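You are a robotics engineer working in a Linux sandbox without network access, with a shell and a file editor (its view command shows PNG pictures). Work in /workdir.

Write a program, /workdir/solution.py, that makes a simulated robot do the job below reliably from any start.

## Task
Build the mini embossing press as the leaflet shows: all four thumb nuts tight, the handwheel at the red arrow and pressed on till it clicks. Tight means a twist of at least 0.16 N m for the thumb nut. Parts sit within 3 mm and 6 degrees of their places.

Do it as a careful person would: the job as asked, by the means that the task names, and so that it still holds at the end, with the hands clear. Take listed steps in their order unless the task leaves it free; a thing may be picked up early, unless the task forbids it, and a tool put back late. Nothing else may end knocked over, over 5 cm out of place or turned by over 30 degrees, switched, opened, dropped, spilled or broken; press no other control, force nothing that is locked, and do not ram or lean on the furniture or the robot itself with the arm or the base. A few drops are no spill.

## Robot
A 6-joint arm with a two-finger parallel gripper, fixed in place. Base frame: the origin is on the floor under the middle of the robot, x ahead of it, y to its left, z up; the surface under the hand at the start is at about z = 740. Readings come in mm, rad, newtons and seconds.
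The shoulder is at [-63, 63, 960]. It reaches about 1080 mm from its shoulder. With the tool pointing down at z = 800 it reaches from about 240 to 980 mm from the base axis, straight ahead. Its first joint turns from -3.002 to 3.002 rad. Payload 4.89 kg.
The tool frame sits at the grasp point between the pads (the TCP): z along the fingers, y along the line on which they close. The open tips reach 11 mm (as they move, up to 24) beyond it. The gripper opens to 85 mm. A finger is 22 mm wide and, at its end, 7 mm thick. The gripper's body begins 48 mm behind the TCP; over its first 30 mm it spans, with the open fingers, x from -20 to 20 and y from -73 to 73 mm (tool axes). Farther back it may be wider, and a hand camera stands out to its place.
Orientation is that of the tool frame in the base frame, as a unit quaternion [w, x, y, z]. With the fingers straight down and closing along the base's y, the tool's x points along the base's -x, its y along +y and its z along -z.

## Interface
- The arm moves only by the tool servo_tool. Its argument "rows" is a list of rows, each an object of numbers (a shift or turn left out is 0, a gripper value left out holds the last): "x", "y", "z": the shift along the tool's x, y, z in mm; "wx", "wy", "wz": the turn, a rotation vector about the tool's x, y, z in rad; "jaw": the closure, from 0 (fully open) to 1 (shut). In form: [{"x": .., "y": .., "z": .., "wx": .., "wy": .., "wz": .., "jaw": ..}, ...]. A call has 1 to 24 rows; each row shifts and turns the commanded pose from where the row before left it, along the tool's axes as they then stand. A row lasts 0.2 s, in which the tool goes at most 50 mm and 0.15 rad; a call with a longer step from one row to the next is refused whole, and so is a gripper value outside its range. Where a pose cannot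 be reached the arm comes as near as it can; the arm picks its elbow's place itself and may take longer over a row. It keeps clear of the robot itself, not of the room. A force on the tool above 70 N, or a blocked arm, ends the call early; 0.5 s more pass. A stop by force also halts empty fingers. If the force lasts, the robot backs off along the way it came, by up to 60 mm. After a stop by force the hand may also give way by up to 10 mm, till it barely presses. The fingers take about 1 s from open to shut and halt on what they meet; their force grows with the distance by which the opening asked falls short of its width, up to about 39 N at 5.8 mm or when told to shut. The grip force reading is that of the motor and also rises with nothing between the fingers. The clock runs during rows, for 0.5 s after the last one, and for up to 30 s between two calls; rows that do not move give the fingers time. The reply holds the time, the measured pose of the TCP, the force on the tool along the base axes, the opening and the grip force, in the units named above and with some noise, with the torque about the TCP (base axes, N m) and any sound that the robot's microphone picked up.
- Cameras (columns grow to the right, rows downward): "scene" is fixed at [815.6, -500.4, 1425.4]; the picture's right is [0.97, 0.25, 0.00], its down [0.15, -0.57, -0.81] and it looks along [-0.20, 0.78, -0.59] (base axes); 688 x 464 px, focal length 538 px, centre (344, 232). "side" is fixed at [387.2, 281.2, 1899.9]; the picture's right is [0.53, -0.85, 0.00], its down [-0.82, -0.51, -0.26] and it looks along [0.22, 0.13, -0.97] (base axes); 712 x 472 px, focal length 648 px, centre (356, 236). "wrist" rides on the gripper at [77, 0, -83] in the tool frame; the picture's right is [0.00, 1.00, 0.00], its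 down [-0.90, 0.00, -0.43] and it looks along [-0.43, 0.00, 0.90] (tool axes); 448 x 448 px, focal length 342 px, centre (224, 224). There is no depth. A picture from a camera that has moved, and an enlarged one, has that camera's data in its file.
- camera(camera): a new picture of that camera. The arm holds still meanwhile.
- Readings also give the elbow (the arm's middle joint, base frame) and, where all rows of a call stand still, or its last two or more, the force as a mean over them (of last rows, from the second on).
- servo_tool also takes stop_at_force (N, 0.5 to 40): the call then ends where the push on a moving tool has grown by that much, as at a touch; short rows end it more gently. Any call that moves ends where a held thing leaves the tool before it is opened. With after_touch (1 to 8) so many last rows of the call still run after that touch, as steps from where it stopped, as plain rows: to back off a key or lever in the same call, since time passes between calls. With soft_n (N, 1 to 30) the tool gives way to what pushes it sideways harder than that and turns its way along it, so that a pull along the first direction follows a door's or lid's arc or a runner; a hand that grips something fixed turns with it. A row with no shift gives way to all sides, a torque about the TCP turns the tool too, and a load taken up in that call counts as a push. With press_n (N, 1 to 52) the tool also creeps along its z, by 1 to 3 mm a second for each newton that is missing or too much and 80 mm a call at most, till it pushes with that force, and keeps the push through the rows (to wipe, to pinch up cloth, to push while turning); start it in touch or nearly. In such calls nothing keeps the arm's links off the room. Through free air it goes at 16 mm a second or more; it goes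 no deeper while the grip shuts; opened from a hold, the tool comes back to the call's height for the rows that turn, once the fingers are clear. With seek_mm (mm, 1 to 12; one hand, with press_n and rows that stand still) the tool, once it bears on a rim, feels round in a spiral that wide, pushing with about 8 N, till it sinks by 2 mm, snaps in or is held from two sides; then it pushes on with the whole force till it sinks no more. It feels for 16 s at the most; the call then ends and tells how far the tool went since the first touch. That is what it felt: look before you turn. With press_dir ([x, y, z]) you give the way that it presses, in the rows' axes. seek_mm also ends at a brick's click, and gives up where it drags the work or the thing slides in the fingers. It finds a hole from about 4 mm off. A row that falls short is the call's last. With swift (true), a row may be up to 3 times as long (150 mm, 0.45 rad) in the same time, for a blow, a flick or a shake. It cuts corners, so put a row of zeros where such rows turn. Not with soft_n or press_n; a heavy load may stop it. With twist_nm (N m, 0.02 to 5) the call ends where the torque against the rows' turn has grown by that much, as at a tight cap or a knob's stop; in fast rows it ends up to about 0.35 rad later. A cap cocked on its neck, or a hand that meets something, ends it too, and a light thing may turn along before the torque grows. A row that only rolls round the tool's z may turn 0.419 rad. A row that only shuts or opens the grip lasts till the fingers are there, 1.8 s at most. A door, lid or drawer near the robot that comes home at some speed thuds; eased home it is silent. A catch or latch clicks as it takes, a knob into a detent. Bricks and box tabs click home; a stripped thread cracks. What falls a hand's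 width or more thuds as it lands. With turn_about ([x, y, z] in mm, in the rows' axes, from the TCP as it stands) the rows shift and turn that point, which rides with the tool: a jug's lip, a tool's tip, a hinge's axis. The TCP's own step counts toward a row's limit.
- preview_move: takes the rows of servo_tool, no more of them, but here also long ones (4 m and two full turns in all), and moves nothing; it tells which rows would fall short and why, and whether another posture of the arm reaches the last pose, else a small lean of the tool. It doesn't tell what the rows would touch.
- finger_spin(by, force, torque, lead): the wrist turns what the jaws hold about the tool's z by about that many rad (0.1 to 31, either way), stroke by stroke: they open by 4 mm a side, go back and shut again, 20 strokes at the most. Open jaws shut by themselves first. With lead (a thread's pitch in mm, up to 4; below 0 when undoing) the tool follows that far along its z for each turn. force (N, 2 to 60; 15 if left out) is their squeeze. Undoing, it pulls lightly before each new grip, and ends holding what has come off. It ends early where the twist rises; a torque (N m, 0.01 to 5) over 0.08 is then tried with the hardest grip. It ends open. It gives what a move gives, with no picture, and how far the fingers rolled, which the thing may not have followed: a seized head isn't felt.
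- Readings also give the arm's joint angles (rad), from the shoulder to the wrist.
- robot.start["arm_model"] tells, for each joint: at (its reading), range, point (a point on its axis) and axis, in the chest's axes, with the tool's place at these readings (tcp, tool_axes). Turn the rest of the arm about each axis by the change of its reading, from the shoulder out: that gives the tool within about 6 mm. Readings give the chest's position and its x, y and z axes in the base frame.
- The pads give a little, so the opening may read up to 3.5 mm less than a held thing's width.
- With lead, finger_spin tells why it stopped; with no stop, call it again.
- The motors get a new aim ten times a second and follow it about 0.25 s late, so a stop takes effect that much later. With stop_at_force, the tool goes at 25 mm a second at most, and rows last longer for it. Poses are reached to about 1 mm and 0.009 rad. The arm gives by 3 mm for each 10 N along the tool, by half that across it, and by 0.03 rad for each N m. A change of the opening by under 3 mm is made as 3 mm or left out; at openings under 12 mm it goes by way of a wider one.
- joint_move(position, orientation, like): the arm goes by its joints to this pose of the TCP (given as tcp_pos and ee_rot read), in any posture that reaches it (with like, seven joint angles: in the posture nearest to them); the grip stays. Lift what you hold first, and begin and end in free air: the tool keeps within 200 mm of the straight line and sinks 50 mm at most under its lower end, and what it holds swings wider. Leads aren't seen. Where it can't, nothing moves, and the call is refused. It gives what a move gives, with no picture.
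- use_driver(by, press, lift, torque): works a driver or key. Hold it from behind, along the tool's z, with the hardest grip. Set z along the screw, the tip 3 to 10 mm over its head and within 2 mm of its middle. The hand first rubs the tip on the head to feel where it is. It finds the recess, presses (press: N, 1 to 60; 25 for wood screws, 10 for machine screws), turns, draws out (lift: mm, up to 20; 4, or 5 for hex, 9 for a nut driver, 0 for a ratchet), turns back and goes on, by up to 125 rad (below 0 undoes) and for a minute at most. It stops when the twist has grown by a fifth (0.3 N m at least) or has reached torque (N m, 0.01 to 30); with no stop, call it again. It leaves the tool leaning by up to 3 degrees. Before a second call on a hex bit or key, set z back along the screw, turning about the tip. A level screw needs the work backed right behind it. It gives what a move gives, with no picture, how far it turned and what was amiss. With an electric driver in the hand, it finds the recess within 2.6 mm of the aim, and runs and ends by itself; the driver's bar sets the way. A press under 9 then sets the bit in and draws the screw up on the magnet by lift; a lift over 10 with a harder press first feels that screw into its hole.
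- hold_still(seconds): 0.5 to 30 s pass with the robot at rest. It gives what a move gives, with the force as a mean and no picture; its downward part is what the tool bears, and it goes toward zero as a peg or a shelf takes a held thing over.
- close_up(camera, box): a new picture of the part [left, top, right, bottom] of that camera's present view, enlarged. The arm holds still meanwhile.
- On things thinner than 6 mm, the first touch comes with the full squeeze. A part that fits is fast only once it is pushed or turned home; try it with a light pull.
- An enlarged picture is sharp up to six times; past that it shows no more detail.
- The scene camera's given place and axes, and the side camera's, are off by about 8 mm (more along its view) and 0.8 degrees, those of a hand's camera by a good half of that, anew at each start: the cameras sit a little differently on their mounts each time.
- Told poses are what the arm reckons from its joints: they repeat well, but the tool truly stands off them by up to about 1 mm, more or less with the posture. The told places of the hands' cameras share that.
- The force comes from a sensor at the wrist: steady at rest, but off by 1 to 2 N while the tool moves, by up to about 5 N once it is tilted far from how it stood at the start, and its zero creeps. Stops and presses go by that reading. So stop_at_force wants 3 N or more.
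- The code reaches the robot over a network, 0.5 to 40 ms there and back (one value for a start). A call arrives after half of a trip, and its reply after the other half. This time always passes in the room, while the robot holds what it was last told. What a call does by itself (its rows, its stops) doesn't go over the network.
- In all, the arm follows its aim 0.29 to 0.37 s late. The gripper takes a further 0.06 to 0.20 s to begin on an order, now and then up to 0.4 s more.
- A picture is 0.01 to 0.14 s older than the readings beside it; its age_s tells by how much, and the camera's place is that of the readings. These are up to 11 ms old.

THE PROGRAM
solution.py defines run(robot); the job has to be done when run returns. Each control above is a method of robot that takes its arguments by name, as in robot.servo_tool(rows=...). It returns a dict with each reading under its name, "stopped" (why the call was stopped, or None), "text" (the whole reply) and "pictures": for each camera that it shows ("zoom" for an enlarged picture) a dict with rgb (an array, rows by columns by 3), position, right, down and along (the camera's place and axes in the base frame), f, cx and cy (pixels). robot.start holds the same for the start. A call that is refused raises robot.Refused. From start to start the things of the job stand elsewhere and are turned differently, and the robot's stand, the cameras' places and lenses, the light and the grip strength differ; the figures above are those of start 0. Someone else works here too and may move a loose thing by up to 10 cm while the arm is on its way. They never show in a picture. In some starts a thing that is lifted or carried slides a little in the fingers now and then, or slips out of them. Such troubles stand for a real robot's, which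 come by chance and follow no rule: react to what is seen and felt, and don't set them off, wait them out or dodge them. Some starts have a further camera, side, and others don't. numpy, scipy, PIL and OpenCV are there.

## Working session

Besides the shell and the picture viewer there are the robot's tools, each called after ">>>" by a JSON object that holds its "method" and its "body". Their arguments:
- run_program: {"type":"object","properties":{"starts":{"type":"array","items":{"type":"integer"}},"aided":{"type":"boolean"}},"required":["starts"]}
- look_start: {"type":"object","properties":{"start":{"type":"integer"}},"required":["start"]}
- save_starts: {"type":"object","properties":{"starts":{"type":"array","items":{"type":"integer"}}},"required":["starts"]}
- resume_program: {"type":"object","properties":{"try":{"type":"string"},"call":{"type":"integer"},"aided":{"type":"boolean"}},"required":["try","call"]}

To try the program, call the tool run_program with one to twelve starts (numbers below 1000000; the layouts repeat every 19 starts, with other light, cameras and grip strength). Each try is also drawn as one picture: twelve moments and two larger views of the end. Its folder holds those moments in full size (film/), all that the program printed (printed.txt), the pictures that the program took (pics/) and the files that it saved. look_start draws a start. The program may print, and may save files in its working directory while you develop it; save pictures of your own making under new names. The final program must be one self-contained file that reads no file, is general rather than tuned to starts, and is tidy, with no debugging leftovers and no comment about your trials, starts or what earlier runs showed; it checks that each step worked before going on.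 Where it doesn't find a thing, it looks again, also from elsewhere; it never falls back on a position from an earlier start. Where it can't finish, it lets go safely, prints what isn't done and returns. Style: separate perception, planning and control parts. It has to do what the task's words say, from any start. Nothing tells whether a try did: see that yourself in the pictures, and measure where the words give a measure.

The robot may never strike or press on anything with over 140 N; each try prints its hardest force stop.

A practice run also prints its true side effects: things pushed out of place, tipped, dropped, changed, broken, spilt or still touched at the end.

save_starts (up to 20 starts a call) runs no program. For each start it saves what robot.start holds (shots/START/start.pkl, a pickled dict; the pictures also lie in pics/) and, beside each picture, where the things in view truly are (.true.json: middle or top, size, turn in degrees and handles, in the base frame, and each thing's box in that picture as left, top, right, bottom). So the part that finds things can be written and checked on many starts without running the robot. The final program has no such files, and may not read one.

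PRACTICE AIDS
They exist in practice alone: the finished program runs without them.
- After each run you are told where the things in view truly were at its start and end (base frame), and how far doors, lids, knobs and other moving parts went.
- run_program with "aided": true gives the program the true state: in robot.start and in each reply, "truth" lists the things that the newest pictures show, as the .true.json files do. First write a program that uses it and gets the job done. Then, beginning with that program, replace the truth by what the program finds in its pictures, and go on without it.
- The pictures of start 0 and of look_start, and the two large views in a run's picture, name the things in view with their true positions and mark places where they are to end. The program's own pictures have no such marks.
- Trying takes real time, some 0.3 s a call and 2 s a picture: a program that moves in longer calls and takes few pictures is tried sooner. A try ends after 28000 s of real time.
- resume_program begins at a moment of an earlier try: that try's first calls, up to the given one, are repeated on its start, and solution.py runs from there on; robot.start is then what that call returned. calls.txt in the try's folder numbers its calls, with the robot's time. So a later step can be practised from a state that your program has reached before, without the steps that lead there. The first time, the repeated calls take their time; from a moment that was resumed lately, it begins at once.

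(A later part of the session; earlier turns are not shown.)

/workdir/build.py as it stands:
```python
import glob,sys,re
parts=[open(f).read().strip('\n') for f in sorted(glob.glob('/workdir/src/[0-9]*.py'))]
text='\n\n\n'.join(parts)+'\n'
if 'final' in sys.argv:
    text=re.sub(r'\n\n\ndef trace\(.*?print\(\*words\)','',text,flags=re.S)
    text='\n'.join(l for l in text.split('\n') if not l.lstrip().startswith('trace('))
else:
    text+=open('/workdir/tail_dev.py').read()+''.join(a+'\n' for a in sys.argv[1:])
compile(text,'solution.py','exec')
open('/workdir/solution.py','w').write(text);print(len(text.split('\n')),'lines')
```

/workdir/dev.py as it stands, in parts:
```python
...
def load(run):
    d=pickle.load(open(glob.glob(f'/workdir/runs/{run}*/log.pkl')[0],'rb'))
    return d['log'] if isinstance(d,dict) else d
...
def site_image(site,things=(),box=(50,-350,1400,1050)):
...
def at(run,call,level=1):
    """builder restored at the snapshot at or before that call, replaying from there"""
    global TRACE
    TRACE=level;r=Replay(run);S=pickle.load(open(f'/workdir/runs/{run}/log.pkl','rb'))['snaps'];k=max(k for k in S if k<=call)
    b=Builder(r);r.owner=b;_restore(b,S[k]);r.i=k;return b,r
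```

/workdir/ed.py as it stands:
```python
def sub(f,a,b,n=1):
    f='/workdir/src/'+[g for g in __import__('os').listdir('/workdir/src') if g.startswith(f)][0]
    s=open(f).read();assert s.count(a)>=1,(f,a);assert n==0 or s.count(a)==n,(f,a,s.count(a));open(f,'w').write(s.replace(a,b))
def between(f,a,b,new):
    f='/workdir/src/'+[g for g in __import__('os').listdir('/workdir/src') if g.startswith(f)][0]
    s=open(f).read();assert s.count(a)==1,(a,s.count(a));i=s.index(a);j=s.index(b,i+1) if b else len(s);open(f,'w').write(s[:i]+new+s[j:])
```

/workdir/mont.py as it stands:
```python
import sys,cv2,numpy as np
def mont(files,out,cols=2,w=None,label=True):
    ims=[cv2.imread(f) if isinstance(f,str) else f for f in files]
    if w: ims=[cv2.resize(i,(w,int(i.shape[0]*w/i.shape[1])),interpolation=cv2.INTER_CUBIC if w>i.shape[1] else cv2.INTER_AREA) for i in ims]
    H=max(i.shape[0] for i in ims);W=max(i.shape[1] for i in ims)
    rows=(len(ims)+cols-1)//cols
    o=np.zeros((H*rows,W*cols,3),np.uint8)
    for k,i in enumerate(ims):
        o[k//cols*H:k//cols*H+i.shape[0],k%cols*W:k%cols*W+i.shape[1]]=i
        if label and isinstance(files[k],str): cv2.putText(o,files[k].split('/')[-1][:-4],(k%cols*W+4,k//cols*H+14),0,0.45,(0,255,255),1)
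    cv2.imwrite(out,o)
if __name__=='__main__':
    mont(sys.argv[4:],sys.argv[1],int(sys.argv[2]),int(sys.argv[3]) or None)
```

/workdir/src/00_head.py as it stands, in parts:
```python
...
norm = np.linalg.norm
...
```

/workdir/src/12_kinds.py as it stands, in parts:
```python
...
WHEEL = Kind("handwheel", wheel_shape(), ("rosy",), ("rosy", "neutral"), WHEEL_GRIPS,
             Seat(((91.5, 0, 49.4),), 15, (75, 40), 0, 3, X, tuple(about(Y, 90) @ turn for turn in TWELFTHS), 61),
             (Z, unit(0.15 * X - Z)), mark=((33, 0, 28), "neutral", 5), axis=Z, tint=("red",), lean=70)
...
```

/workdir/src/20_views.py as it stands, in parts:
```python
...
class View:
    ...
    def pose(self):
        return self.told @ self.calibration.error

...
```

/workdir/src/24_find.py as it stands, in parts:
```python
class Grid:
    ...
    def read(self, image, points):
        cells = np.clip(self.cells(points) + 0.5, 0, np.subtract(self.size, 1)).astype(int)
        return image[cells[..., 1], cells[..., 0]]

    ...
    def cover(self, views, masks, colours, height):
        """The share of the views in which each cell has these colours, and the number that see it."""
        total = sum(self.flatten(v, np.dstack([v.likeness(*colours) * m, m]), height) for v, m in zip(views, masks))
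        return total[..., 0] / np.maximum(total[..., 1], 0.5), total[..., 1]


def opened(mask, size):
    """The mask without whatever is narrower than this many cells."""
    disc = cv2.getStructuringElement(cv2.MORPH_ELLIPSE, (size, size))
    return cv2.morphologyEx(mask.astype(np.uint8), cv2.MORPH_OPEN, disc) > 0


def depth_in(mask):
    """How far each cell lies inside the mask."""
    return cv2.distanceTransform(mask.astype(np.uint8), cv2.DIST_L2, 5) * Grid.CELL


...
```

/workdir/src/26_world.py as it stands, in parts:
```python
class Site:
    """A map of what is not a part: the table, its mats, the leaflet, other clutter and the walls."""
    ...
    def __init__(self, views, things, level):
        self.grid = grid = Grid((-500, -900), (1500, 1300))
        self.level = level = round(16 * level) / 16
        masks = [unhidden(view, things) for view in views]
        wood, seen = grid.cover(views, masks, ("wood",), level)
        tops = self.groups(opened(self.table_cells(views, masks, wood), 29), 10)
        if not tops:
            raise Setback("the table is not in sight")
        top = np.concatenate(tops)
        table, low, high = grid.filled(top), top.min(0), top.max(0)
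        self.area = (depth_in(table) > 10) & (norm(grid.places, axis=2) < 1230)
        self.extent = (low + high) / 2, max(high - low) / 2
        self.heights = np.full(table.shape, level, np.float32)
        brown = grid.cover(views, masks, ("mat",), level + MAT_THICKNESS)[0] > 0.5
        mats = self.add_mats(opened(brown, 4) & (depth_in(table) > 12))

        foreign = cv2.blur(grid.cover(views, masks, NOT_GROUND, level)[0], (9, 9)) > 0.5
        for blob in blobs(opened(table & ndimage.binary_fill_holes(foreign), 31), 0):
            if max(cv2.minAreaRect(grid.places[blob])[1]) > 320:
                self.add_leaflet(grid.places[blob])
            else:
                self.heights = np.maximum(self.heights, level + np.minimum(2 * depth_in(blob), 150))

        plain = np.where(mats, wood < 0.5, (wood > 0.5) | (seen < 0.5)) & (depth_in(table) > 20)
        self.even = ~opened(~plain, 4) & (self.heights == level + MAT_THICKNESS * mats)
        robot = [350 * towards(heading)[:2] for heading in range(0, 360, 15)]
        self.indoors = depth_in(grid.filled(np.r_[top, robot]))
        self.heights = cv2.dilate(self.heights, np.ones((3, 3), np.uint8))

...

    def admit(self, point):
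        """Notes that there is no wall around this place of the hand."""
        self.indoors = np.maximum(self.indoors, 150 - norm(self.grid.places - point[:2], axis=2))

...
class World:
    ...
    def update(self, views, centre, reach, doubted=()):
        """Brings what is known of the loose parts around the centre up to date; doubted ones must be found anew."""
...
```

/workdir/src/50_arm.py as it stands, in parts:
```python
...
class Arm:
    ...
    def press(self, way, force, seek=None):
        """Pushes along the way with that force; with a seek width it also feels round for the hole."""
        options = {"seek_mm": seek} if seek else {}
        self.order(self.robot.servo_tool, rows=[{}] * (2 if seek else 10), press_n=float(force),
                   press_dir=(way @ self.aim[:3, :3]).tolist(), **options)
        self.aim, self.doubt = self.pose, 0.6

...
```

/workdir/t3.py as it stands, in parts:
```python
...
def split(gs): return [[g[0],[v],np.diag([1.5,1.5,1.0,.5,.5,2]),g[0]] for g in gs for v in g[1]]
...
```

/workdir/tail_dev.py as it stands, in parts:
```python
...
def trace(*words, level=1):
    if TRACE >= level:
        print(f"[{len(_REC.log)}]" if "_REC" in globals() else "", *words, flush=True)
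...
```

```bash
cd /workdir; python - <<'E'
from ed import *
sub('26','''                self.heights = np.maximum(self.heights, level + np.minimum(2 * depth_in(blob), 150))
''','''                self.heights = np.maximum(self.heights, level + np.minimum(2 * depth_in(blob), 150))
        self.rule_out_cloth(grid.cover(views, masks, ("rosy",), level + 16)[0] > 0.5)
''')
sub('26','''    def admit(self, point):''','''    def rule_out_cloth(self, rosy):
        """No part is sought in a patch that has the colour of some parts but is wider than any of them."""
        cloth = ndimage.binary_propagation(opened(rosy, 49), mask=rosy)
        self.area &= ~ndimage.binary_dilation(cloth, iterations=4)

    def admit(self, point):''')
E
cat > t95.py <<'E'
from dev import *
import collections
ims=[]
for d in sorted(glob.glob(f'runs/{sys.argv[1]}')):
    run=d.split('/')[1]
    S=pickle.load(open(d+'/log.pkl','rb'))['snaps'];k=min(S)
    b,r=at(run,k,0);w=b.world;old=w.loose
    idx=[i for i,(n,_,_) in enumerate(r.log[:k]) if n=='close_up'][0]
    views=list(r.views(b.eyes.calibration,range(0,idx)).values())
    w.loose=[];t0=time.time();w.site=Site(views,w.things,w.press.pose[2,3]);t1=time.time()
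    w.update(views,*w.site.extent)
    lost=[(t.kind.name,np.round(t.centre)) for t in old if not any(o.kind is t.kind and norm(o.centre-t.centre)<3 for o in w.loose)]
    new=[(t.kind.name,np.round(t.centre)) for t in w.loose if not any(o.kind is t.kind and norm(o.centre-t.centre)<3 for o in old)]
    print(run,len(w.loose),round(t1-t0,1),'lost',lost,'new',new,flush=True)
    ims.append(cv2.resize(site_image(w.site,w.things),None,fx=0.45,fy=0.45))
while len(ims)%4: ims.append(ims[0]*0)
cv2.imwrite('v/a.png',np.vstack([np.hstack(ims[i:i+4]) for i in range(0,len(ims),4)]))
E
(python t95.py '037_*' > o1.txt 2>&1 &) ; sleep 5; python t95.py '039_*' > o2.txt 2>&1; sleep 8; cat o1.txt o2.txt | cut -c1-220
```

```text
037_start141 16 2.0 lost [] new []
037_start143 16 2.3 lost [] new []
037_start144 16 2.3 lost [] new []
037_start145 16 2.3 lost [] new []
037_start146 16 2.3 lost [] new []
037_start150 16 2.2 lost [('double bearing', array([983., 603., 751.])), ('double bearing', array([937., 565., 785.]))] new []
037_start151 16 2.3 lost [('double bearing', array([942., 708., 747.]))] new []
037_start152 16 2.3 lost [] new []
037_start153 16 2.3 lost [] new []
037_start154 16 2.3 lost [('double bearing', array([1018.,  569.,  746.]))] new []
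037_start155 16 2.3 lost [] new []
037_start156 16 2.1 lost [] new []
039_start157 16 2.4 lost [('double bearing', array([879., 711., 744.]))] new []
039_start158 16 2.3 lost [] new []
039_start159 16 2.2 lost [] new []
039_start160 16 2.1 lost [] new []
039_start161 16 1.9 lost [] new []
039_start162 16 2.5 lost [] new []
039_start163 16 2.1 lost [('double bearing', array([999., 591., 781.]))] new []
039_start164 16 2.5 lost [('double bearing', array([878., 711., 745.]))] new []
039_start165 16 2.4 lost [] new []
039_start166 16 2.6 lost [] new []
039_start167 16 2.1 lost [] new []
039_start168 16 2.4 lost [] new []
```

View /workdir/v/a.png

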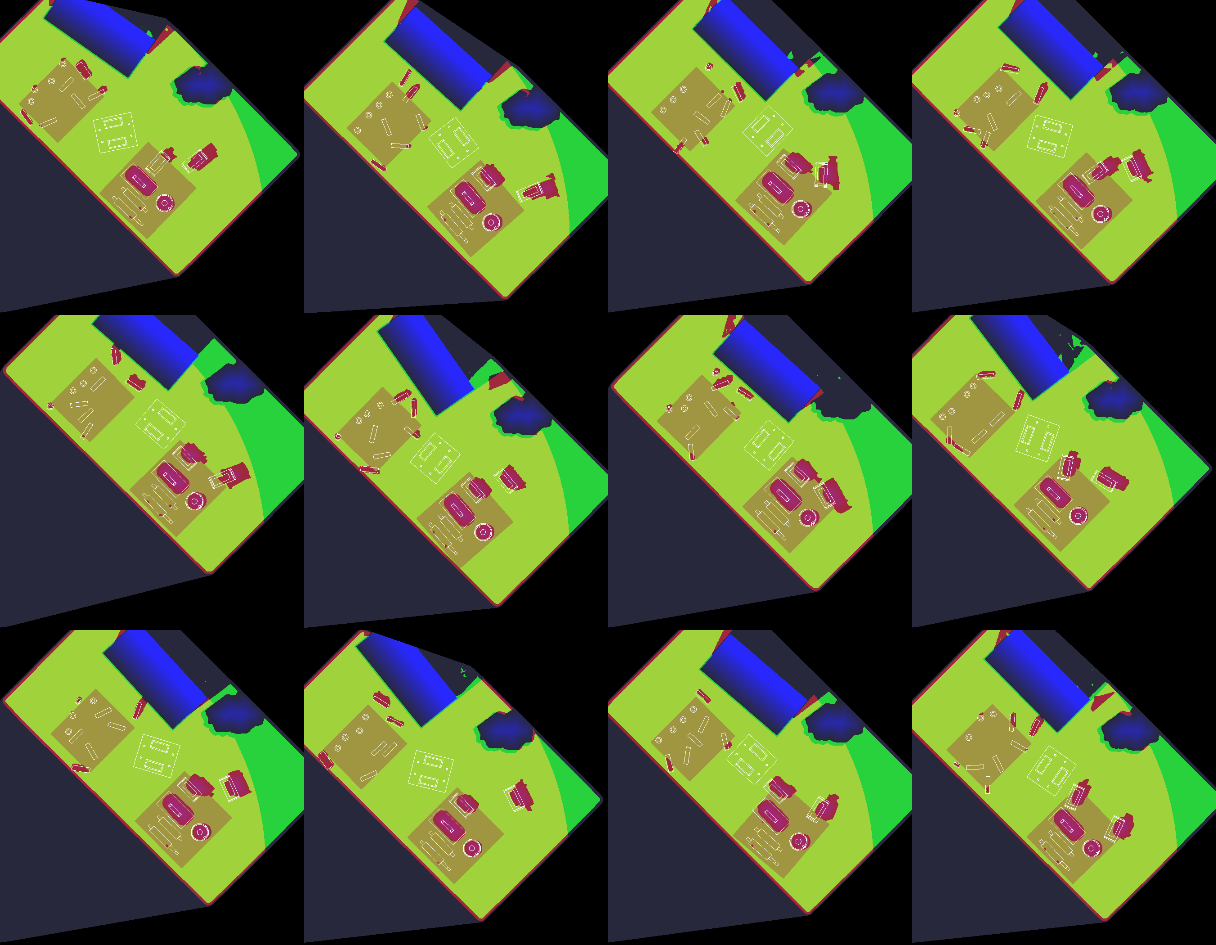

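```bash
cd /workdir; python - <<'E'
from ed import *
sub('26','''                self.heights = np.maximum(self.heights, level + np.minimum(2 * depth_in(blob), 150))
        self.rule_out_cloth(''','''                self.add_heap(blob)
        self.add_cloth(''')
between('26','    def rule_out_cloth','    def admit','''    def add_heap(self, mask):
        self.heights = np.maximum(self.heights, self.level + np.minimum(2 * depth_in(mask), 150))

    def add_cloth(self, rosy):
        """No part is sought in a patch that has the colour of some parts but is wider than any of them."""
        cloth = ndimage.binary_propagation(opened(rosy, 49), mask=rosy)
        self.area &= ~ndimage.binary_dilation(cloth, iterations=4)
        self.add_heap(cloth)

''')
E
sed -n '66,82p' src/26_world.py
cat > t96.py <<'E'
import glob,re,numpy as np
n=0;wheel=0
for f in sorted(glob.glob('runs/0[23]*/trace.txt')):
    t=open(f).read()
    if 'DROP' in t or 'LAB' in t or 'TWIST' in t: continue
    cur=None
    for l in t.splitlines():
        m=re.match(r'\[\d+\] ([a-z ]+) \[.* tilt .* (fit|put)',l)
        if m: cur=m.group(1);first=True;wheel+=cur=='handwheel'
        m=re.match(r'\[(\d+)\]\s+hold \[(.*?)\] ([\d.]+)',l)
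        if m:
            v=np.array(m.group(2).split(),float)
            if np.linalg.norm(v[:3])>3.5 and float(m.group(3))>0.55 and cur!='handle plate': print(f[5:17],m.group(1),cur,np.round(v,1),m.group(3),'first' if first else '')
            first=False
        if cur=='handwheel' and l.startswith('Setback') and ('slipped' in l or 'longer' in l or 'shifted' in l): print('   WHEEL',f[5:17],l)
print(wheel)
E
python t96.py | tail -70
```

```text
        under = (along > front.min() - 10) & (along < front.max() + 10) & (behind > -5)
        rise = np.minimum((behind + 5) * self.LEAFLET_SLOPE, self.LEAFLET_HEIGHT)
        self.heights = np.maximum(self.heights, self.level + rise * (under & (behind < self.LEAFLET_DEPTH)))
        self.area &= ~ndimage.binary_dilation(under, iterations=4)

    def add_heap(self, mask):
        self.heights = np.maximum(self.heights, self.level + np.minimum(2 * depth_in(mask), 150))

    def add_cloth(self, rosy):
        """No part is sought in a patch that has the colour of some parts but is wider than any of them."""
        cloth = ndimage.binary_propagation(opened(rosy, 49), mask=rosy)
        self.area &= ~ndimage.binary_dilation(cloth, iterations=4)
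        self.add_heap(cloth)

    def admit(self, point):
        """Notes that there is no wall around this place of the hand."""
        self.indoors = np.maximum(self.indoors, 150 - norm(self.grid.places - point[:2], axis=2))
025_start32/ 232 feed table [ 0.  -0.   4.9  0.1 -0.1  0. ] 0.86 
026_start26/ 313 short idle roller [ -6.4  -0.4   6.5  -0.  -11.2   0.3] 0.6 
026_start33/ 118 foot bearing [ 0.1  0.1  3.8 -0.9  0.1 -0. ] 0.92 
026_start33/ 353 short idle roller [ 1.6  0.1  3.4 -0.  -0.2 -0.2] 0.86 
026_start36/ 152 foot bearing [-0.1  0.   6.4 -0.3 -0.3  0. ] 0.93 
026_start36/ 155 foot bearing [-0.6  0.   3.9 -0.  -0.8  0. ] 0.91 
031_start120 597 bearing cap [-0.  -0.1  5.2  0.2  0.3  0.3] 0.86 
036_start138 207 feed table [-2.8  0.1  2.2 -0.1 -3.8 -0. ] 0.8 
036_start138 414 bearing cap [ 2.8 -0.  -3.3  0.4  0.7  0.1] 0.68 first
036_start138 416 bearing cap [-2.8 -0.1  5.2 -0.4  2.7 -0. ] 0.87 
   WHEEL 036_start138 Setback: the part slipped out of the fingers.
039_start158 377 bearing cap [-2.1  0.1  3.5 -0.2  0.8  0. ] 0.88 
039_start160 86 foot bearing [-0.  -0.1  4.6  0.5  0.2 -0.1] 0.92 
039_start160 110 foot bearing [-0.6 -0.3  3.8  0.1 -0.1 -0. ] 0.91 first
039_start160 246 double bearing [-0.2 -0.4  6.9  0.3  0.2 -0.1] 0.89 first
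039_start162 270 double bearing [ 0.   0.   4.   1.   0.6 -0.2] 0.86 
039_start163 114 foot bearing [-0.2 -0.   3.8  0.1 -0.  -0. ] 0.91 
039_start165 544 thumb nut [-4.9  0.1 11.4 -0.4 12.6  0.1] 0.63 
50
```

```bash
cd /workdir; python build.py 'DROPS=(3,1,["wheel"],(7,14))' 'LAB=(["wheel"],4)'
```

```text
2812 lines
```

>>> {"method": "run_program", "body": {"starts": [169,172,174,176,180,183]}}

```text
start 169: the program ran to its end; ended at 384 s after 209 calls; force stops 0; side effects: none; picture: runs/048_start169/film.png
truly, at the start (base frame, mm): press base middle [706.0, 397.0, 801.0], turned -44.0 degrees; foot bearing middle [438.0, 385.0, 765.0], turned -45.0 degrees; foot bearing middle [614.0, 499.0, 763.0], turned -107.0 degrees; double bearing middle [407.0, 479.0, 765.0], turned 170.0 degrees; double bearing middle [576.0, 570.0, 762.0], turned -28.0 degrees; bearing cap middle [382.0, 328.0, 755.0], turned 25.0 degrees; bearing cap middle [517.0, 682.0, 749.0], turned 112.0 degrees; long drive roller middle [738.0, 10.0, 763.0], turned 45.0 degrees; short idle roller middle [768.0, 61.0, 763.0], turned 45.0 degrees; feed table middle [803.0, 271.0, 779.0], turned -53.0 degrees; feed table middle [992.0, 185.0, 775.0], turned -1.0 degrees; handle plate middle [792.0, 141.0, 776.0], turned -45.0 degrees; thumb nut middle [296.0, 477.0, 755.0], turned 158.0 degrees; thumb nut middle [313.0, 548.0, 755.0], turned -23.0 degrees; thumb nut middle [402.0, 577.0, 755.0], turned -156.0 degrees; thumb nut middle [429.0, 626.0, 755.0], turned -135.0 degrees
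truly, at the end (base frame, mm): press base middle [706.0, 397.0, 801.0], turned -144.0 degrees; foot bearing middle [438.0, 385.0, 765.0], turned -45.0 degrees; foot bearing middle [614.0, 499.0, 763.0], turned -107.0 degrees; double bearing middle [407.0, 479.0, 765.0], turned 170.0 degrees; double bearing middle [576.0, 570.0, 762.0], turned -28.0 degrees; bearing cap middle [382.0, 328.0, 755.0], turned 25.0 degrees; bearing cap middle [517.0, 682.0, 749.0], turned 112.0 degrees; long drive roller middle [738.0, 10.0, 763.0], turned 45.0 degrees; short idle roller middle [768.0, 61.0, 763.0], turned 45.0 degrees; feed table middle [803.0, 271.0, 779.0], turned -53.0 degrees; feed table middle [992.0, 185.0, 775.0], turned -1.0 degrees; handle plate middle [792.0, 141.0, 776.0], turned -45.0 degrees; thumb nut middle [296.0, 477.0, 755.0], turned 158.0 degrees; thumb nut middle [313.0, 548.0, 755.0], turned -23.0 degrees; thumb nut middle [402.0, 577.0, 755.0], turned -156.0 degrees; thumb nut middle [429.0, 626.0, 755.0], turned -135.0 degrees
LAB wheel 0 True
Setback: there is no free route.
Setback: the handwheel is not where it was.
LAB wheel 1 True
LAB wheel 2 True
LAB wheel 3 True
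Not fitted: 2 x foot bearing, 1 x long drive roller, 2 x feed table, 2 x double bearing, 1 x short idle roller, 2 x bearing cap, 1 x handle plate, 4 x thumb nut, 1 x handwheel.
real s 330 cpu 75 calls 209 pictures 78

start 172: the program ran to its end; ended at 330 s after 179 calls; force stops 0; side effects: none; picture: runs/048_start172/film.png
truly, at the start (base frame, mm): press base middle [670.0, 483.0, 801.0], turned -74.0 degrees; foot bearing middle [403.0, 530.0, 765.0], turned 130.0 degrees; foot bearing middle [535.0, 622.0, 765.0], turned -45.0 degrees; double bearing middle [353.0, 579.0, 765.0], turned 50.0 degrees; double bearing middle [611.0, 701.0, 761.0], turned 165.0 degrees; bearing cap middle [259.0, 586.0, 754.0], turned -113.0 degrees; bearing cap middle [475.0, 700.0, 757.0], turned -65.0 degrees; long drive roller middle [738.0, 151.0, 763.0], turned 45.0 degrees; short idle roller middle [768.0, 202.0, 763.0], turned 45.0 degrees; feed table middle [871.0, 358.0, 779.0], turned 102.0 degrees; feed table middle [1010.0, 289.0, 778.0], turned 16.0 degrees; handle plate middle [792.0, 283.0, 776.0], turned -45.0 degrees; thumb nut middle [286.0, 664.0, 755.0], turned 15.0 degrees; thumb nut middle [349.0, 672.0, 755.0], turned 40.0 degrees; thumb nut middle [421.0, 728.0, 755.0], turned 76.0 degrees; thumb nut middle [555.0, 743.0, 747.0], turned -172.0 degrees
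truly, at the end (base frame, mm): press base middle [670.0, 482.0, 801.0], turned -118.0 degrees; foot bearing middle [403.0, 530.0, 765.0], turned 130.0 degrees; foot bearing middle [535.0, 622.0, 765.0], turned -45.0 degrees; double bearing middle [353.0, 579.0, 765.0], turned 50.0 degrees; double bearing middle [611.0, 701.0, 761.0], turned 165.0 degrees; bearing cap middle [259.0, 586.0, 754.0], turned -113.0 degrees; bearing cap middle [475.0, 700.0, 757.0], turned -65.0 degrees; long drive roller middle [738.0, 151.0, 763.0], turned 45.0 degrees; short idle roller middle [768.0, 202.0, 763.0], turned 45.0 degrees; feed table middle [871.0, 358.0, 779.0], turned 102.0 degrees; feed table middle [1010.0, 289.0, 778.0], turned 16.0 degrees; handle plate middle [792.0, 283.0, 776.0], turned -45.0 degrees; thumb nut middle [286.0, 664.0, 755.0], turned 15.0 degrees; thumb nut middle [349.0, 672.0, 755.0], turned 40.0 degrees; thumb nut middle [421.0, 728.0, 755.0], turned 76.0 degrees; thumb nut middle [555.0, 743.0, 747.0], turned -172.0 degrees
LAB wheel 0 True
Setback: the handwheel is not where it was.
LAB wheel 1 True
LAB wheel 2 True
LAB wheel 3 True
Not fitted: 2 x foot bearing, 1 x long drive roller, 2 x feed table, 2 x double bearing, 1 x short idle roller, 2 x bearing cap, 1 x handle plate, 4 x thumb nut, 1 x handwheel.
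real s 288 cpu 65 calls 179 pictures 67

start 174: the program ran to its end; ended at 399 s after 209 calls; force stops 0; side effects: none; picture: runs/048_start174/film.png
truly, at the start (base frame, mm): press base middle [571.0, 442.0, 801.0], turned 27.0 degrees; foot bearing middle [397.0, 486.0, 765.0], turned 147.0 degrees; foot bearing middle [505.0, 594.0, 757.0], turned -130.0 degrees; double bearing middle [242.0, 370.0, 749.0], turned -118.0 degrees; double bearing middle [412.0, 670.0, 762.0], turned 125.0 degrees; bearing cap middle [323.0, 484.0, 757.0], turned -31.0 degrees; bearing cap middle [322.0, 636.0, 757.0], turned -151.0 degrees; long drive roller middle [620.0, 41.0, 763.0], turned 45.0 degrees; short idle roller middle [650.0, 92.0, 763.0], turned 45.0 degrees; feed table middle [736.0, 265.0, 779.0], turned -45.0 degrees; feed table middle [1001.0, 309.0, 771.0], turned -119.0 degrees; handle plate middle [673.0, 173.0, 776.0], turned -45.0 degrees; thumb nut middle [158.0, 494.0, 755.0], turned 34.0 degrees; thumb nut middle [246.0, 560.0, 755.0], turned -159.0 degrees; thumb nut middle [277.0, 617.0, 755.0], turned -135.0 degrees; thumb nut middle [347.0, 695.0, 755.0], turned 82.0 degrees
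truly, at the end (base frame, mm): press base middle [570.0, 445.0, 801.0], turned -43.0 degrees; foot bearing middle [397.0, 486.0, 765.0], turned 147.0 degrees; foot bearing middle [505.0, 594.0, 757.0], turned -130.0 degrees; double bearing middle [242.0, 370.0, 749.0], turned -118.0 degrees; double bearing middle [412.0, 670.0, 762.0], turned 125.0 degrees; bearing cap middle [323.0, 484.0, 757.0], turned -31.0 degrees; bearing cap middle [322.0, 636.0, 757.0], turned -151.0 degrees; long drive roller middle [620.0, 41.0, 763.0], turned 45.0 degrees; short idle roller middle [650.0, 92.0, 763.0], turned 45.0 degrees; feed table middle [480.0, 275.0, 771.0], turned 17.0 degrees; feed table middle [1001.0, 309.0, 771.0], turned -119.0 degrees; handle plate middle [673.0, 173.0, 776.0], turned -45.0 degrees; thumb nut middle [158.0, 494.0, 755.0], turned 34.0 degrees; thumb nut middle [246.0, 560.0, 755.0], turned -159.0 degrees; thumb nut middle [277.0, 617.0, 755.0], turned -135.0 degrees; thumb nut middle [347.0, 695.0, 755.0], turned 82.0 degrees
Setback: the feed table is not where it was.
LAB wheel 0 True
LAB wheel 1 True
LAB wheel 2 True
LAB wheel 3 True
Not fitted: 2 x foot bearing, 1 x long drive roller, 2 x feed table, 2 x double bearing, 1 x short idle roller, 2 x bearing cap, 1 x handle plate, 4 x thumb nut, 1 x handwheel.
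real s 362 cpu 108 calls 209 pictures 78

start 176: the program ran to its end; ended at 294 s after 161 calls; force stops 0; side effects: none; picture: runs/048_start176/film.png
truly, at the start (base frame, mm): press base middle [561.0, 458.0, 801.0], turned 12.0 degrees; foot bearing middle [395.0, 599.0, 765.0], turned -140.0 degrees; foot bearing middle [477.0, 626.0, 765.0], turned -63.0 degrees; double bearing middle [264.0, 503.0, 765.0], turned -67.0 degrees; double bearing middle [417.0, 732.0, 749.0], turned -123.0 degrees; bearing cap middle [167.0, 525.0, 749.0], turned -144.0 degrees; bearing cap middle [344.0, 672.0, 757.0], turned -45.0 degrees; long drive roller middle [617.0, 110.0, 763.0], turned 46.0 degrees; short idle roller middle [645.0, 162.0, 763.0], turned 46.0 degrees; feed table middle [749.0, 322.0, 779.0], turned 48.0 degrees; feed table middle [911.0, 332.0, 771.0], turned -141.0 degrees; handle plate middle [667.0, 243.0, 776.0], turned -44.0 degrees; thumb nut middle [187.0, 597.0, 755.0], turned -135.0 degrees; thumb nut middle [202.0, 648.0, 755.0], turned 165.0 degrees; thumb nut middle [277.0, 687.0, 755.0], turned -135.0 degrees; thumb nut middle [327.0, 764.0, 755.0], turned 19.0 degrees
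truly, at the end (base frame, mm): press base middle [561.0, 459.0, 801.0], turned -118.0 degrees; foot bearing middle [395.0, 599.0, 765.0], turned -140.0 degrees; foot bearing middle [477.0, 626.0, 765.0], turned -63.0 degrees; double bearing middle [264.0, 503.0, 765.0], turned -67.0 degrees; double bearing middle [417.0, 732.0, 749.0], turned -123.0 degrees; bearing cap middle [167.0, 525.0, 749.0], turned -144.0 degrees; bearing cap middle [344.0, 672.0, 757.0], turned -45.0 degrees; long drive roller middle [617.0, 110.0, 763.0], turned 46.0 degrees; short idle roller middle [645.0, 162.0, 763.0], turned 46.0 degrees; feed table middle [749.0, 322.0, 779.0], turned 48.0 degrees; feed table middle [911.0, 332.0, 771.0], turned -141.0 degrees; handle plate middle [668.0, 243.0, 776.0], turned -44.0 degrees; thumb nut middle [187.0, 597.0, 755.0], turned -135.0 degrees; thumb nut middle [202.0, 648.0, 755.0], turned 165.0 degrees; thumb nut middle [277.0, 687.0, 755.0], turned -135.0 degrees; thumb nut middle [327.0, 764.0, 755.0], turned 19.0 degrees
LAB wheel 0 True
LAB wheel 1 True
LAB wheel 2 True
LAB wheel 3 True
Not fitted: 2 x foot bearing, 1 x long drive roller, 2 x feed table, 2 x double bearing, 1 x short idle roller, 2 x bearing cap, 1 x handle plate, 4 x thumb nut, 1 x handwheel.
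real s 270 cpu 59 calls 161 pictures 61

start 180: the program ran to its end; ended at 325 s after 182 calls; force stops 0; side effects: none; picture: runs/048_start180/film.png
truly, at the start (base frame, mm): press base middle [762.0, 565.0, 801.0], turned -40.0 degrees; foot bearing middle [433.0, 534.0, 765.0], turned -34.0 degrees; foot bearing middle [642.0, 735.0, 757.0], turned 55.0 degrees; double bearing middle [431.0, 604.0, 765.0], turned -45.0 degrees; double bearing middle [556.0, 864.0, 757.0], turned 8.0 degrees; bearing cap middle [401.0, 653.0, 757.0], turned 98.0 degrees; bearing cap middle [485.0, 742.0, 757.0], turned -45.0 degrees; long drive roller middle [750.0, 190.0, 763.0], turned 45.0 degrees; short idle roller middle [780.0, 241.0, 763.0], turned 45.0 degrees; feed table middle [869.0, 413.0, 779.0], turned -45.0 degrees; feed table middle [1033.0, 320.0, 777.0], turned -157.0 degrees; handle plate middle [805.0, 321.0, 776.0], turned -45.0 degrees; thumb nut middle [273.0, 642.0, 749.0], turned -174.0 degrees; thumb nut middle [373.0, 713.0, 755.0], turned -135.0 degrees; thumb nut middle [420.0, 745.0, 755.0], turned 163.0 degrees; thumb nut middle [464.0, 803.0, 755.0], turned -135.0 degrees
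truly, at the end (base frame, mm): press base middle [668.0, 531.0, 801.0], turned -128.0 degrees; foot bearing middle [433.0, 534.0, 765.0], turned -34.0 degrees; foot bearing middle [642.0, 735.0, 757.0], turned 55.0 degrees; double bearing middle [431.0, 604.0, 765.0], turned -45.0 degrees; double bearing middle [556.0, 864.0, 757.0], turned 8.0 degrees; bearing cap middle [401.0, 653.0, 757.0], turned 98.0 degrees; bearing cap middle [485.0, 742.0, 757.0], turned -45.0 degrees; long drive roller middle [750.0, 190.0, 763.0], turned 45.0 degrees; short idle roller middle [780.0, 241.0, 763.0], turned 45.0 degrees; feed table middle [869.0, 413.0, 779.0], turned -45.0 degrees; feed table middle [1033.0, 320.0, 777.0], turned -157.0 degrees; handle plate middle [805.0, 321.0, 776.0], turned -45.0 degrees; thumb nut middle [273.0, 642.0, 749.0], turned -174.0 degrees; thumb nut middle [373.0, 713.0, 755.0], turned -135.0 degrees; thumb nut middle [420.0, 745.0, 755.0], turned 163.0 degrees; thumb nut middle [464.0, 803.0, 755.0], turned -135.0 degrees
LAB wheel 0 True
LAB wheel 1 True
LAB wheel 2 True
LAB wheel 3 True
Not fitted: 2 x foot bearing, 1 x long drive roller, 2 x feed table, 2 x double bearing, 1 x short idle roller, 2 x bearing cap, 1 x handle plate, 4 x thumb nut, 1 x handwheel.
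real s 258 cpu 58 calls 182 pictures 64

start 183: the program ran to its end; ended at 338 s after 187 calls; force stops 0; side effects: none; picture: runs/048_start183/film.png
truly, at the start (base frame, mm): press base middle [607.0, 500.0, 801.0], turned 71.0 degrees; foot bearing middle [270.0, 450.0, 765.0], turned -120.0 degrees; foot bearing middle [426.0, 586.0, 765.0], turned -45.0 degrees; double bearing middle [216.0, 514.0, 765.0], turned -2.0 degrees; double bearing middle [515.0, 663.0, 757.0], turned -18.0 degrees; bearing cap middle [348.0, 510.0, 757.0], turned -48.0 degrees; bearing cap middle [375.0, 776.0, 754.0], turned -84.0 degrees; long drive roller middle [624.0, 124.0, 763.0], turned 45.0 degrees; short idle roller middle [654.0, 175.0, 763.0], turned 45.0 degrees; feed table middle [731.0, 369.0, 779.0], turned -101.0 degrees; feed table middle [901.0, 309.0, 771.0], turned -31.0 degrees; handle plate middle [678.0, 255.0, 776.0], turned -45.0 degrees; thumb nut middle [185.0, 597.0, 755.0], turned -135.0 degrees; thumb nut middle [226.0, 622.0, 755.0], turned 83.0 degrees; thumb nut middle [293.0, 696.0, 755.0], turned 56.0 degrees; thumb nut middle [321.0, 732.0, 755.0], turned -135.0 degrees
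truly, at the end (base frame, mm): press base middle [608.0, 501.0, 801.0], turned -159.0 degrees; foot bearing middle [270.0, 450.0, 765.0], turned -120.0 degrees; foot bearing middle [426.0, 586.0, 765.0], turned -45.0 degrees; double bearing middle [216.0, 514.0, 765.0], turned -2.0 degrees; double bearing middle [515.0, 663.0, 757.0], turned -18.0 degrees; bearing cap middle [348.0, 510.0, 757.0], turned -48.0 degrees; bearing cap middle [375.0, 776.0, 754.0], turned -84.0 degrees; long drive roller middle [624.0, 124.0, 763.0], turned 45.0 degrees; short idle roller middle [654.0, 175.0, 763.0], turned 45.0 degrees; feed table middle [731.0, 369.0, 779.0], turned -101.0 degrees; feed table middle [901.0, 309.0, 771.0], turned -31.0 degrees; handle plate middle [678.0, 255.0, 776.0], turned -45.0 degrees; thumb nut middle [185.0, 597.0, 755.0], turned -135.0 degrees; thumb nut middle [226.0, 622.0, 755.0], turned 83.0 degrees; thumb nut middle [293.0, 696.0, 755.0], turned 56.0 degrees; thumb nut middle [321.0, 732.0, 755.0], turned -135.0 degrees
LAB wheel 0 True
LAB wheel 1 True
LAB wheel 2 True
LAB wheel 3 True
Not fitted: 2 x foot bearing, 1 x long drive roller, 2 x feed table, 2 x double bearing, 1 x short idle roller, 2 x bearing cap, 1 x handle plate, 4 x thumb nut, 1 x handwheel.
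real s 305 cpu 68 calls 187 pictures 68
```

```bash
cd /workdir; for d in runs/048*; do echo == $d; grep -E 'DROP|handwheel \[|Setback' $d/trace.txt | cut -c1-112; done
```

```text
== runs/048_start169
[74] handwheel [902.  43. 764.] [ 0.01 -0.    1.  ] tilt 30 w 23.6 36 cost 20.9 fit [92.  0. 49.]
[85] DROP handwheel [546. 278. 798.] to press 200 t 13.8 in 3.0 9.9
[96] handwheel [597. 320. 755.] [-0.  0.  1.] tilt 30 w 23.6 36 cost 20.9 fit [92.  0. 49.]
Setback: there is no free route.
[126] handwheel [593. 248. 756.] [0. 0. 1.] tilt 30 w 23.6 36 cost 20.9 fit [92.  0. 49.]
Setback: the handwheel is not where it was.
[143]   astray handwheel [(array([631., 198., 756.]), array([ 0., -0.,  1.]), np.False_)]
[143] handwheel [631. 198. 756.] [ 0. -0.  1.] tilt 30 w 23.6 36 cost 20.9 fit [92.  0. 49.]
[154] DROP handwheel [546. 278. 796.] to press 199 t 9.2 in 2.9 6.5
[166] handwheel [632. 283. 756.] [ 0. -0.  1.] tilt 30 w 23.6 36 cost 20.9 fit [92.  0. 49.]
[177] DROP handwheel [546. 278. 798.] to press 200 t 9.8 in 3.0 8.4
[189] handwheel [595. 309. 756.] [-0. -0.  1.] tilt 30 w 23.6 36 cost 21.0 fit [92.  0. 49.]
[200] DROP handwheel [546. 280. 797.] to press 200 t 8.6 in 3.0 8.6
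== runs/048_start172
[73] handwheel [901. 184. 764.] [-0.  0.  1.] tilt 30 w 23.6 36 cost 19.5 fit [92.  0. 49.]
[84] DROP handwheel [576. 306. 796.] to press 200 t 12.5 in 3.0 9.6
[95] handwheel [597. 353. 756.] [-0. -0.  1.] tilt 30 w 23.6 36 cost 19.5 fit [92.  0. 49.]
Setback: the handwheel is not where it was.
[110] handwheel [529. 331. 756.] [-0. -0.  1.] tilt 30 w 23.6 36 cost 19.5 fit [92.  0. 49.]
[122] DROP handwheel [576. 306. 798.] to press 200 t 13.1 in 2.9 7.8
[133] handwheel [599. 347. 756.] [ 0. -0.  1.] tilt 30 w 23.6 32 cost 19.8 fit [92.  0. 49.]
[147] DROP handwheel [578. 307. 840.] to press 198 t 11.1 in 2.9 12.6
[158] handwheel [595. 372. 756.] [-0. -0.  1.] tilt 30 w 23.6 36 cost 19.6 fit [92.  0. 49.]
[171] DROP handwheel [578. 304. 799.] to press 201 t 13.9 in 2.9 8.6
== runs/048_start174
Setback: the feed table is not where it was.
[121] handwheel [783.  76. 764.] [-0.    0.01  1.  ] tilt 30 w 23.6 36 cost 20.0 fit [92.  0. 49.]
[132] DROP handwheel [718. 309. 797.] to press 201 t 12.2 in 2.8 8.2
[143] handwheel [661. 359. 756.] [0.   0.01 1.  ] tilt 30 w 23.6 36 cost 19.9 fit [92.  0. 49.]
[155] DROP handwheel [716. 310. 795.] to press 200 t 11.6 in 2.8 9.4
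[166] handwheel [664. 360. 756.] [ 0. -0.  1.] tilt 30 w 23.6 36 cost 20.0 fit [92.  0. 49.]
[178] DROP handwheel [714. 309. 796.] to press 199 t 12.6 in 2.8 9.2
[189] handwheel [642. 329. 756.] [-0.    0.01  1.  ] tilt 30 w 23.6 36 cost 19.9 fit [92.  0. 49.]
[201] DROP handwheel [716. 308. 793.] to press 201 t 11.1 in 2.8 9.0
== runs/048_start176
[73] handwheel [779. 146. 764.] [0. 0. 1.] tilt 30 w 23.6 36 cost 19.4 fit [92.  0. 49.]
[84] DROP handwheel [585. 258. 872.] to press 203 t 8.6 in 2.9 12.5
[95] handwheel [575. 296. 771.] [-0.38  0.13  0.91] tilt 8 w 23.6 36 cost 18.1 fit [92.  0. 49.]
[107] DROP handwheel [492. 286. 806.] to press 187 t 8.0 in 2.9 10.0
[118] handwheel [489. 318. 756.] [-0.  0.  1.] tilt 30 w 23.6 36 cost 19.4 fit [92.  0. 49.]
[129] DROP handwheel [467. 284. 797.] to press 200 t 7.7 in 2.9 7.5
[140] handwheel [495. 339. 756.] [-0.  0.  1.] tilt 30 w 23.6 36 cost 19.5 fit [92.  0. 49.]
[153] DROP handwheel [466. 283. 797.] to press 201 t 11.7 in 2.9 9.0
== runs/048_start180
[93] handwheel [913. 221. 764.] [ 0. -0.  1.] tilt 30 w 23.6 36 cost 19.6 fit [92.  0. 49.]
[104] DROP handwheel [543. 373. 799.] to press 201 t 12.8 in 2.9 9.7
[115] handwheel [575. 414. 756.] [ 0. -0.  1.] tilt 30 w 23.6 36 cost 19.6 fit [92.  0. 49.]
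[126] DROP handwheel [544. 373. 798.] to press 201 t 13.8 in 2.8 7.5
[137] handwheel [550. 459. 756.] [0. 0. 1.] tilt 30 w 23.6 36 cost 19.6 fit [92.  0. 49.]
[150] DROP handwheel [544. 374. 797.] to press 200 t 11.5 in 2.9 8.4
[161] handwheel [579. 411. 756.] [ 0. -0.  1.] tilt 30 w 23.6 36 cost 19.6 fit [92.  0. 49.]
[174] DROP handwheel [544. 375. 797.] to press 200 t 10.9 in 2.8 8.5
== runs/048_start183
[76] handwheel [787. 156. 764.] [0. 0. 1.] tilt 30 w 23.6 36 cost 20.9 fit [92.  0. 49.]
[87] DROP handwheel [424. 431. 796.] to press 197 t 12.3 in 2.8 9.7
[99] handwheel [631. 347. 759.] [ 0.48  0.28 -0.83] tilt 54 w 79.5 85 cost 57.7 put [469. 325. 771.]
[121] handwheel [468. 320. 756.] [-0.  0.  1.] tilt 30 w 23.6 36 cost 20.8 fit [92.  0. 49.]
[132] DROP handwheel [420. 429. 798.] to press 201 t 11.5 in 2.9 8.3
[144] handwheel [480. 449. 756.] [-0.  0.  1.] tilt 30 w 23.6 36 cost 20.9 fit [92.  0. 49.]
[156] DROP handwheel [421. 430. 863.] to press 200 t 9.2 in 2.9 10.3
[167] handwheel [485. 454. 756.] [0. 0. 1.] tilt 30 w 23.6 36 cost 20.9 fit [92.  0. 49.]
[178] DROP handwheel [420. 429. 798.] to press 201 t 12.3 in 2.8 8.5
```

```bash
cd /workdir; python build.py final && python lint.py; awk 'length>120{print FILENAME": "FNR": "$0}' solution.py; grep -n -B1 -A8 '^class Kind' solution.py; grep -n -i -E 'trace|debug|todo|start [0-9]|pickle|open\(' solution.py
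```

```text
2565 lines
lines 2565 >120: 1 >130: 0 max 121
[]
solution.py: 1714:         """The best plan that takes a part straight to its place, or None; one held by an edge or rim swings too much."""
380-@dataclass(eq=False)
381:class Kind:
382-    """A kind of part. It is spotted by its hue, may rest with any of the ups on top, and looks alike after some turns.
383-
384-    It may lie on a stand of some height. Some of it must show the tint. A shiny part's rim mirrors any colour.
385-    Left leaning by no more than its lean, it drops upright by itself.
386-    """
387-    name: str
388-    shape: Shape
389-    hue: tuple
```

```bash
cd /workdir; python - <<'E'
from ed import *
sub('42','''The best plan that takes a part straight to its place, or None; one held by an edge or rim swings too much.''','''The best plan that takes a part straight to its place, or None; held by an edge or rim it swings too much.''')
E
python build.py final && python lint.py; mkdir -p old/src_049 && cp src/*.py old/src_049/; cp solution.py old/solution_049.py
```

```text
2565 lines
lines 2565 >120: 0 >130: 0 max 120
[]
```

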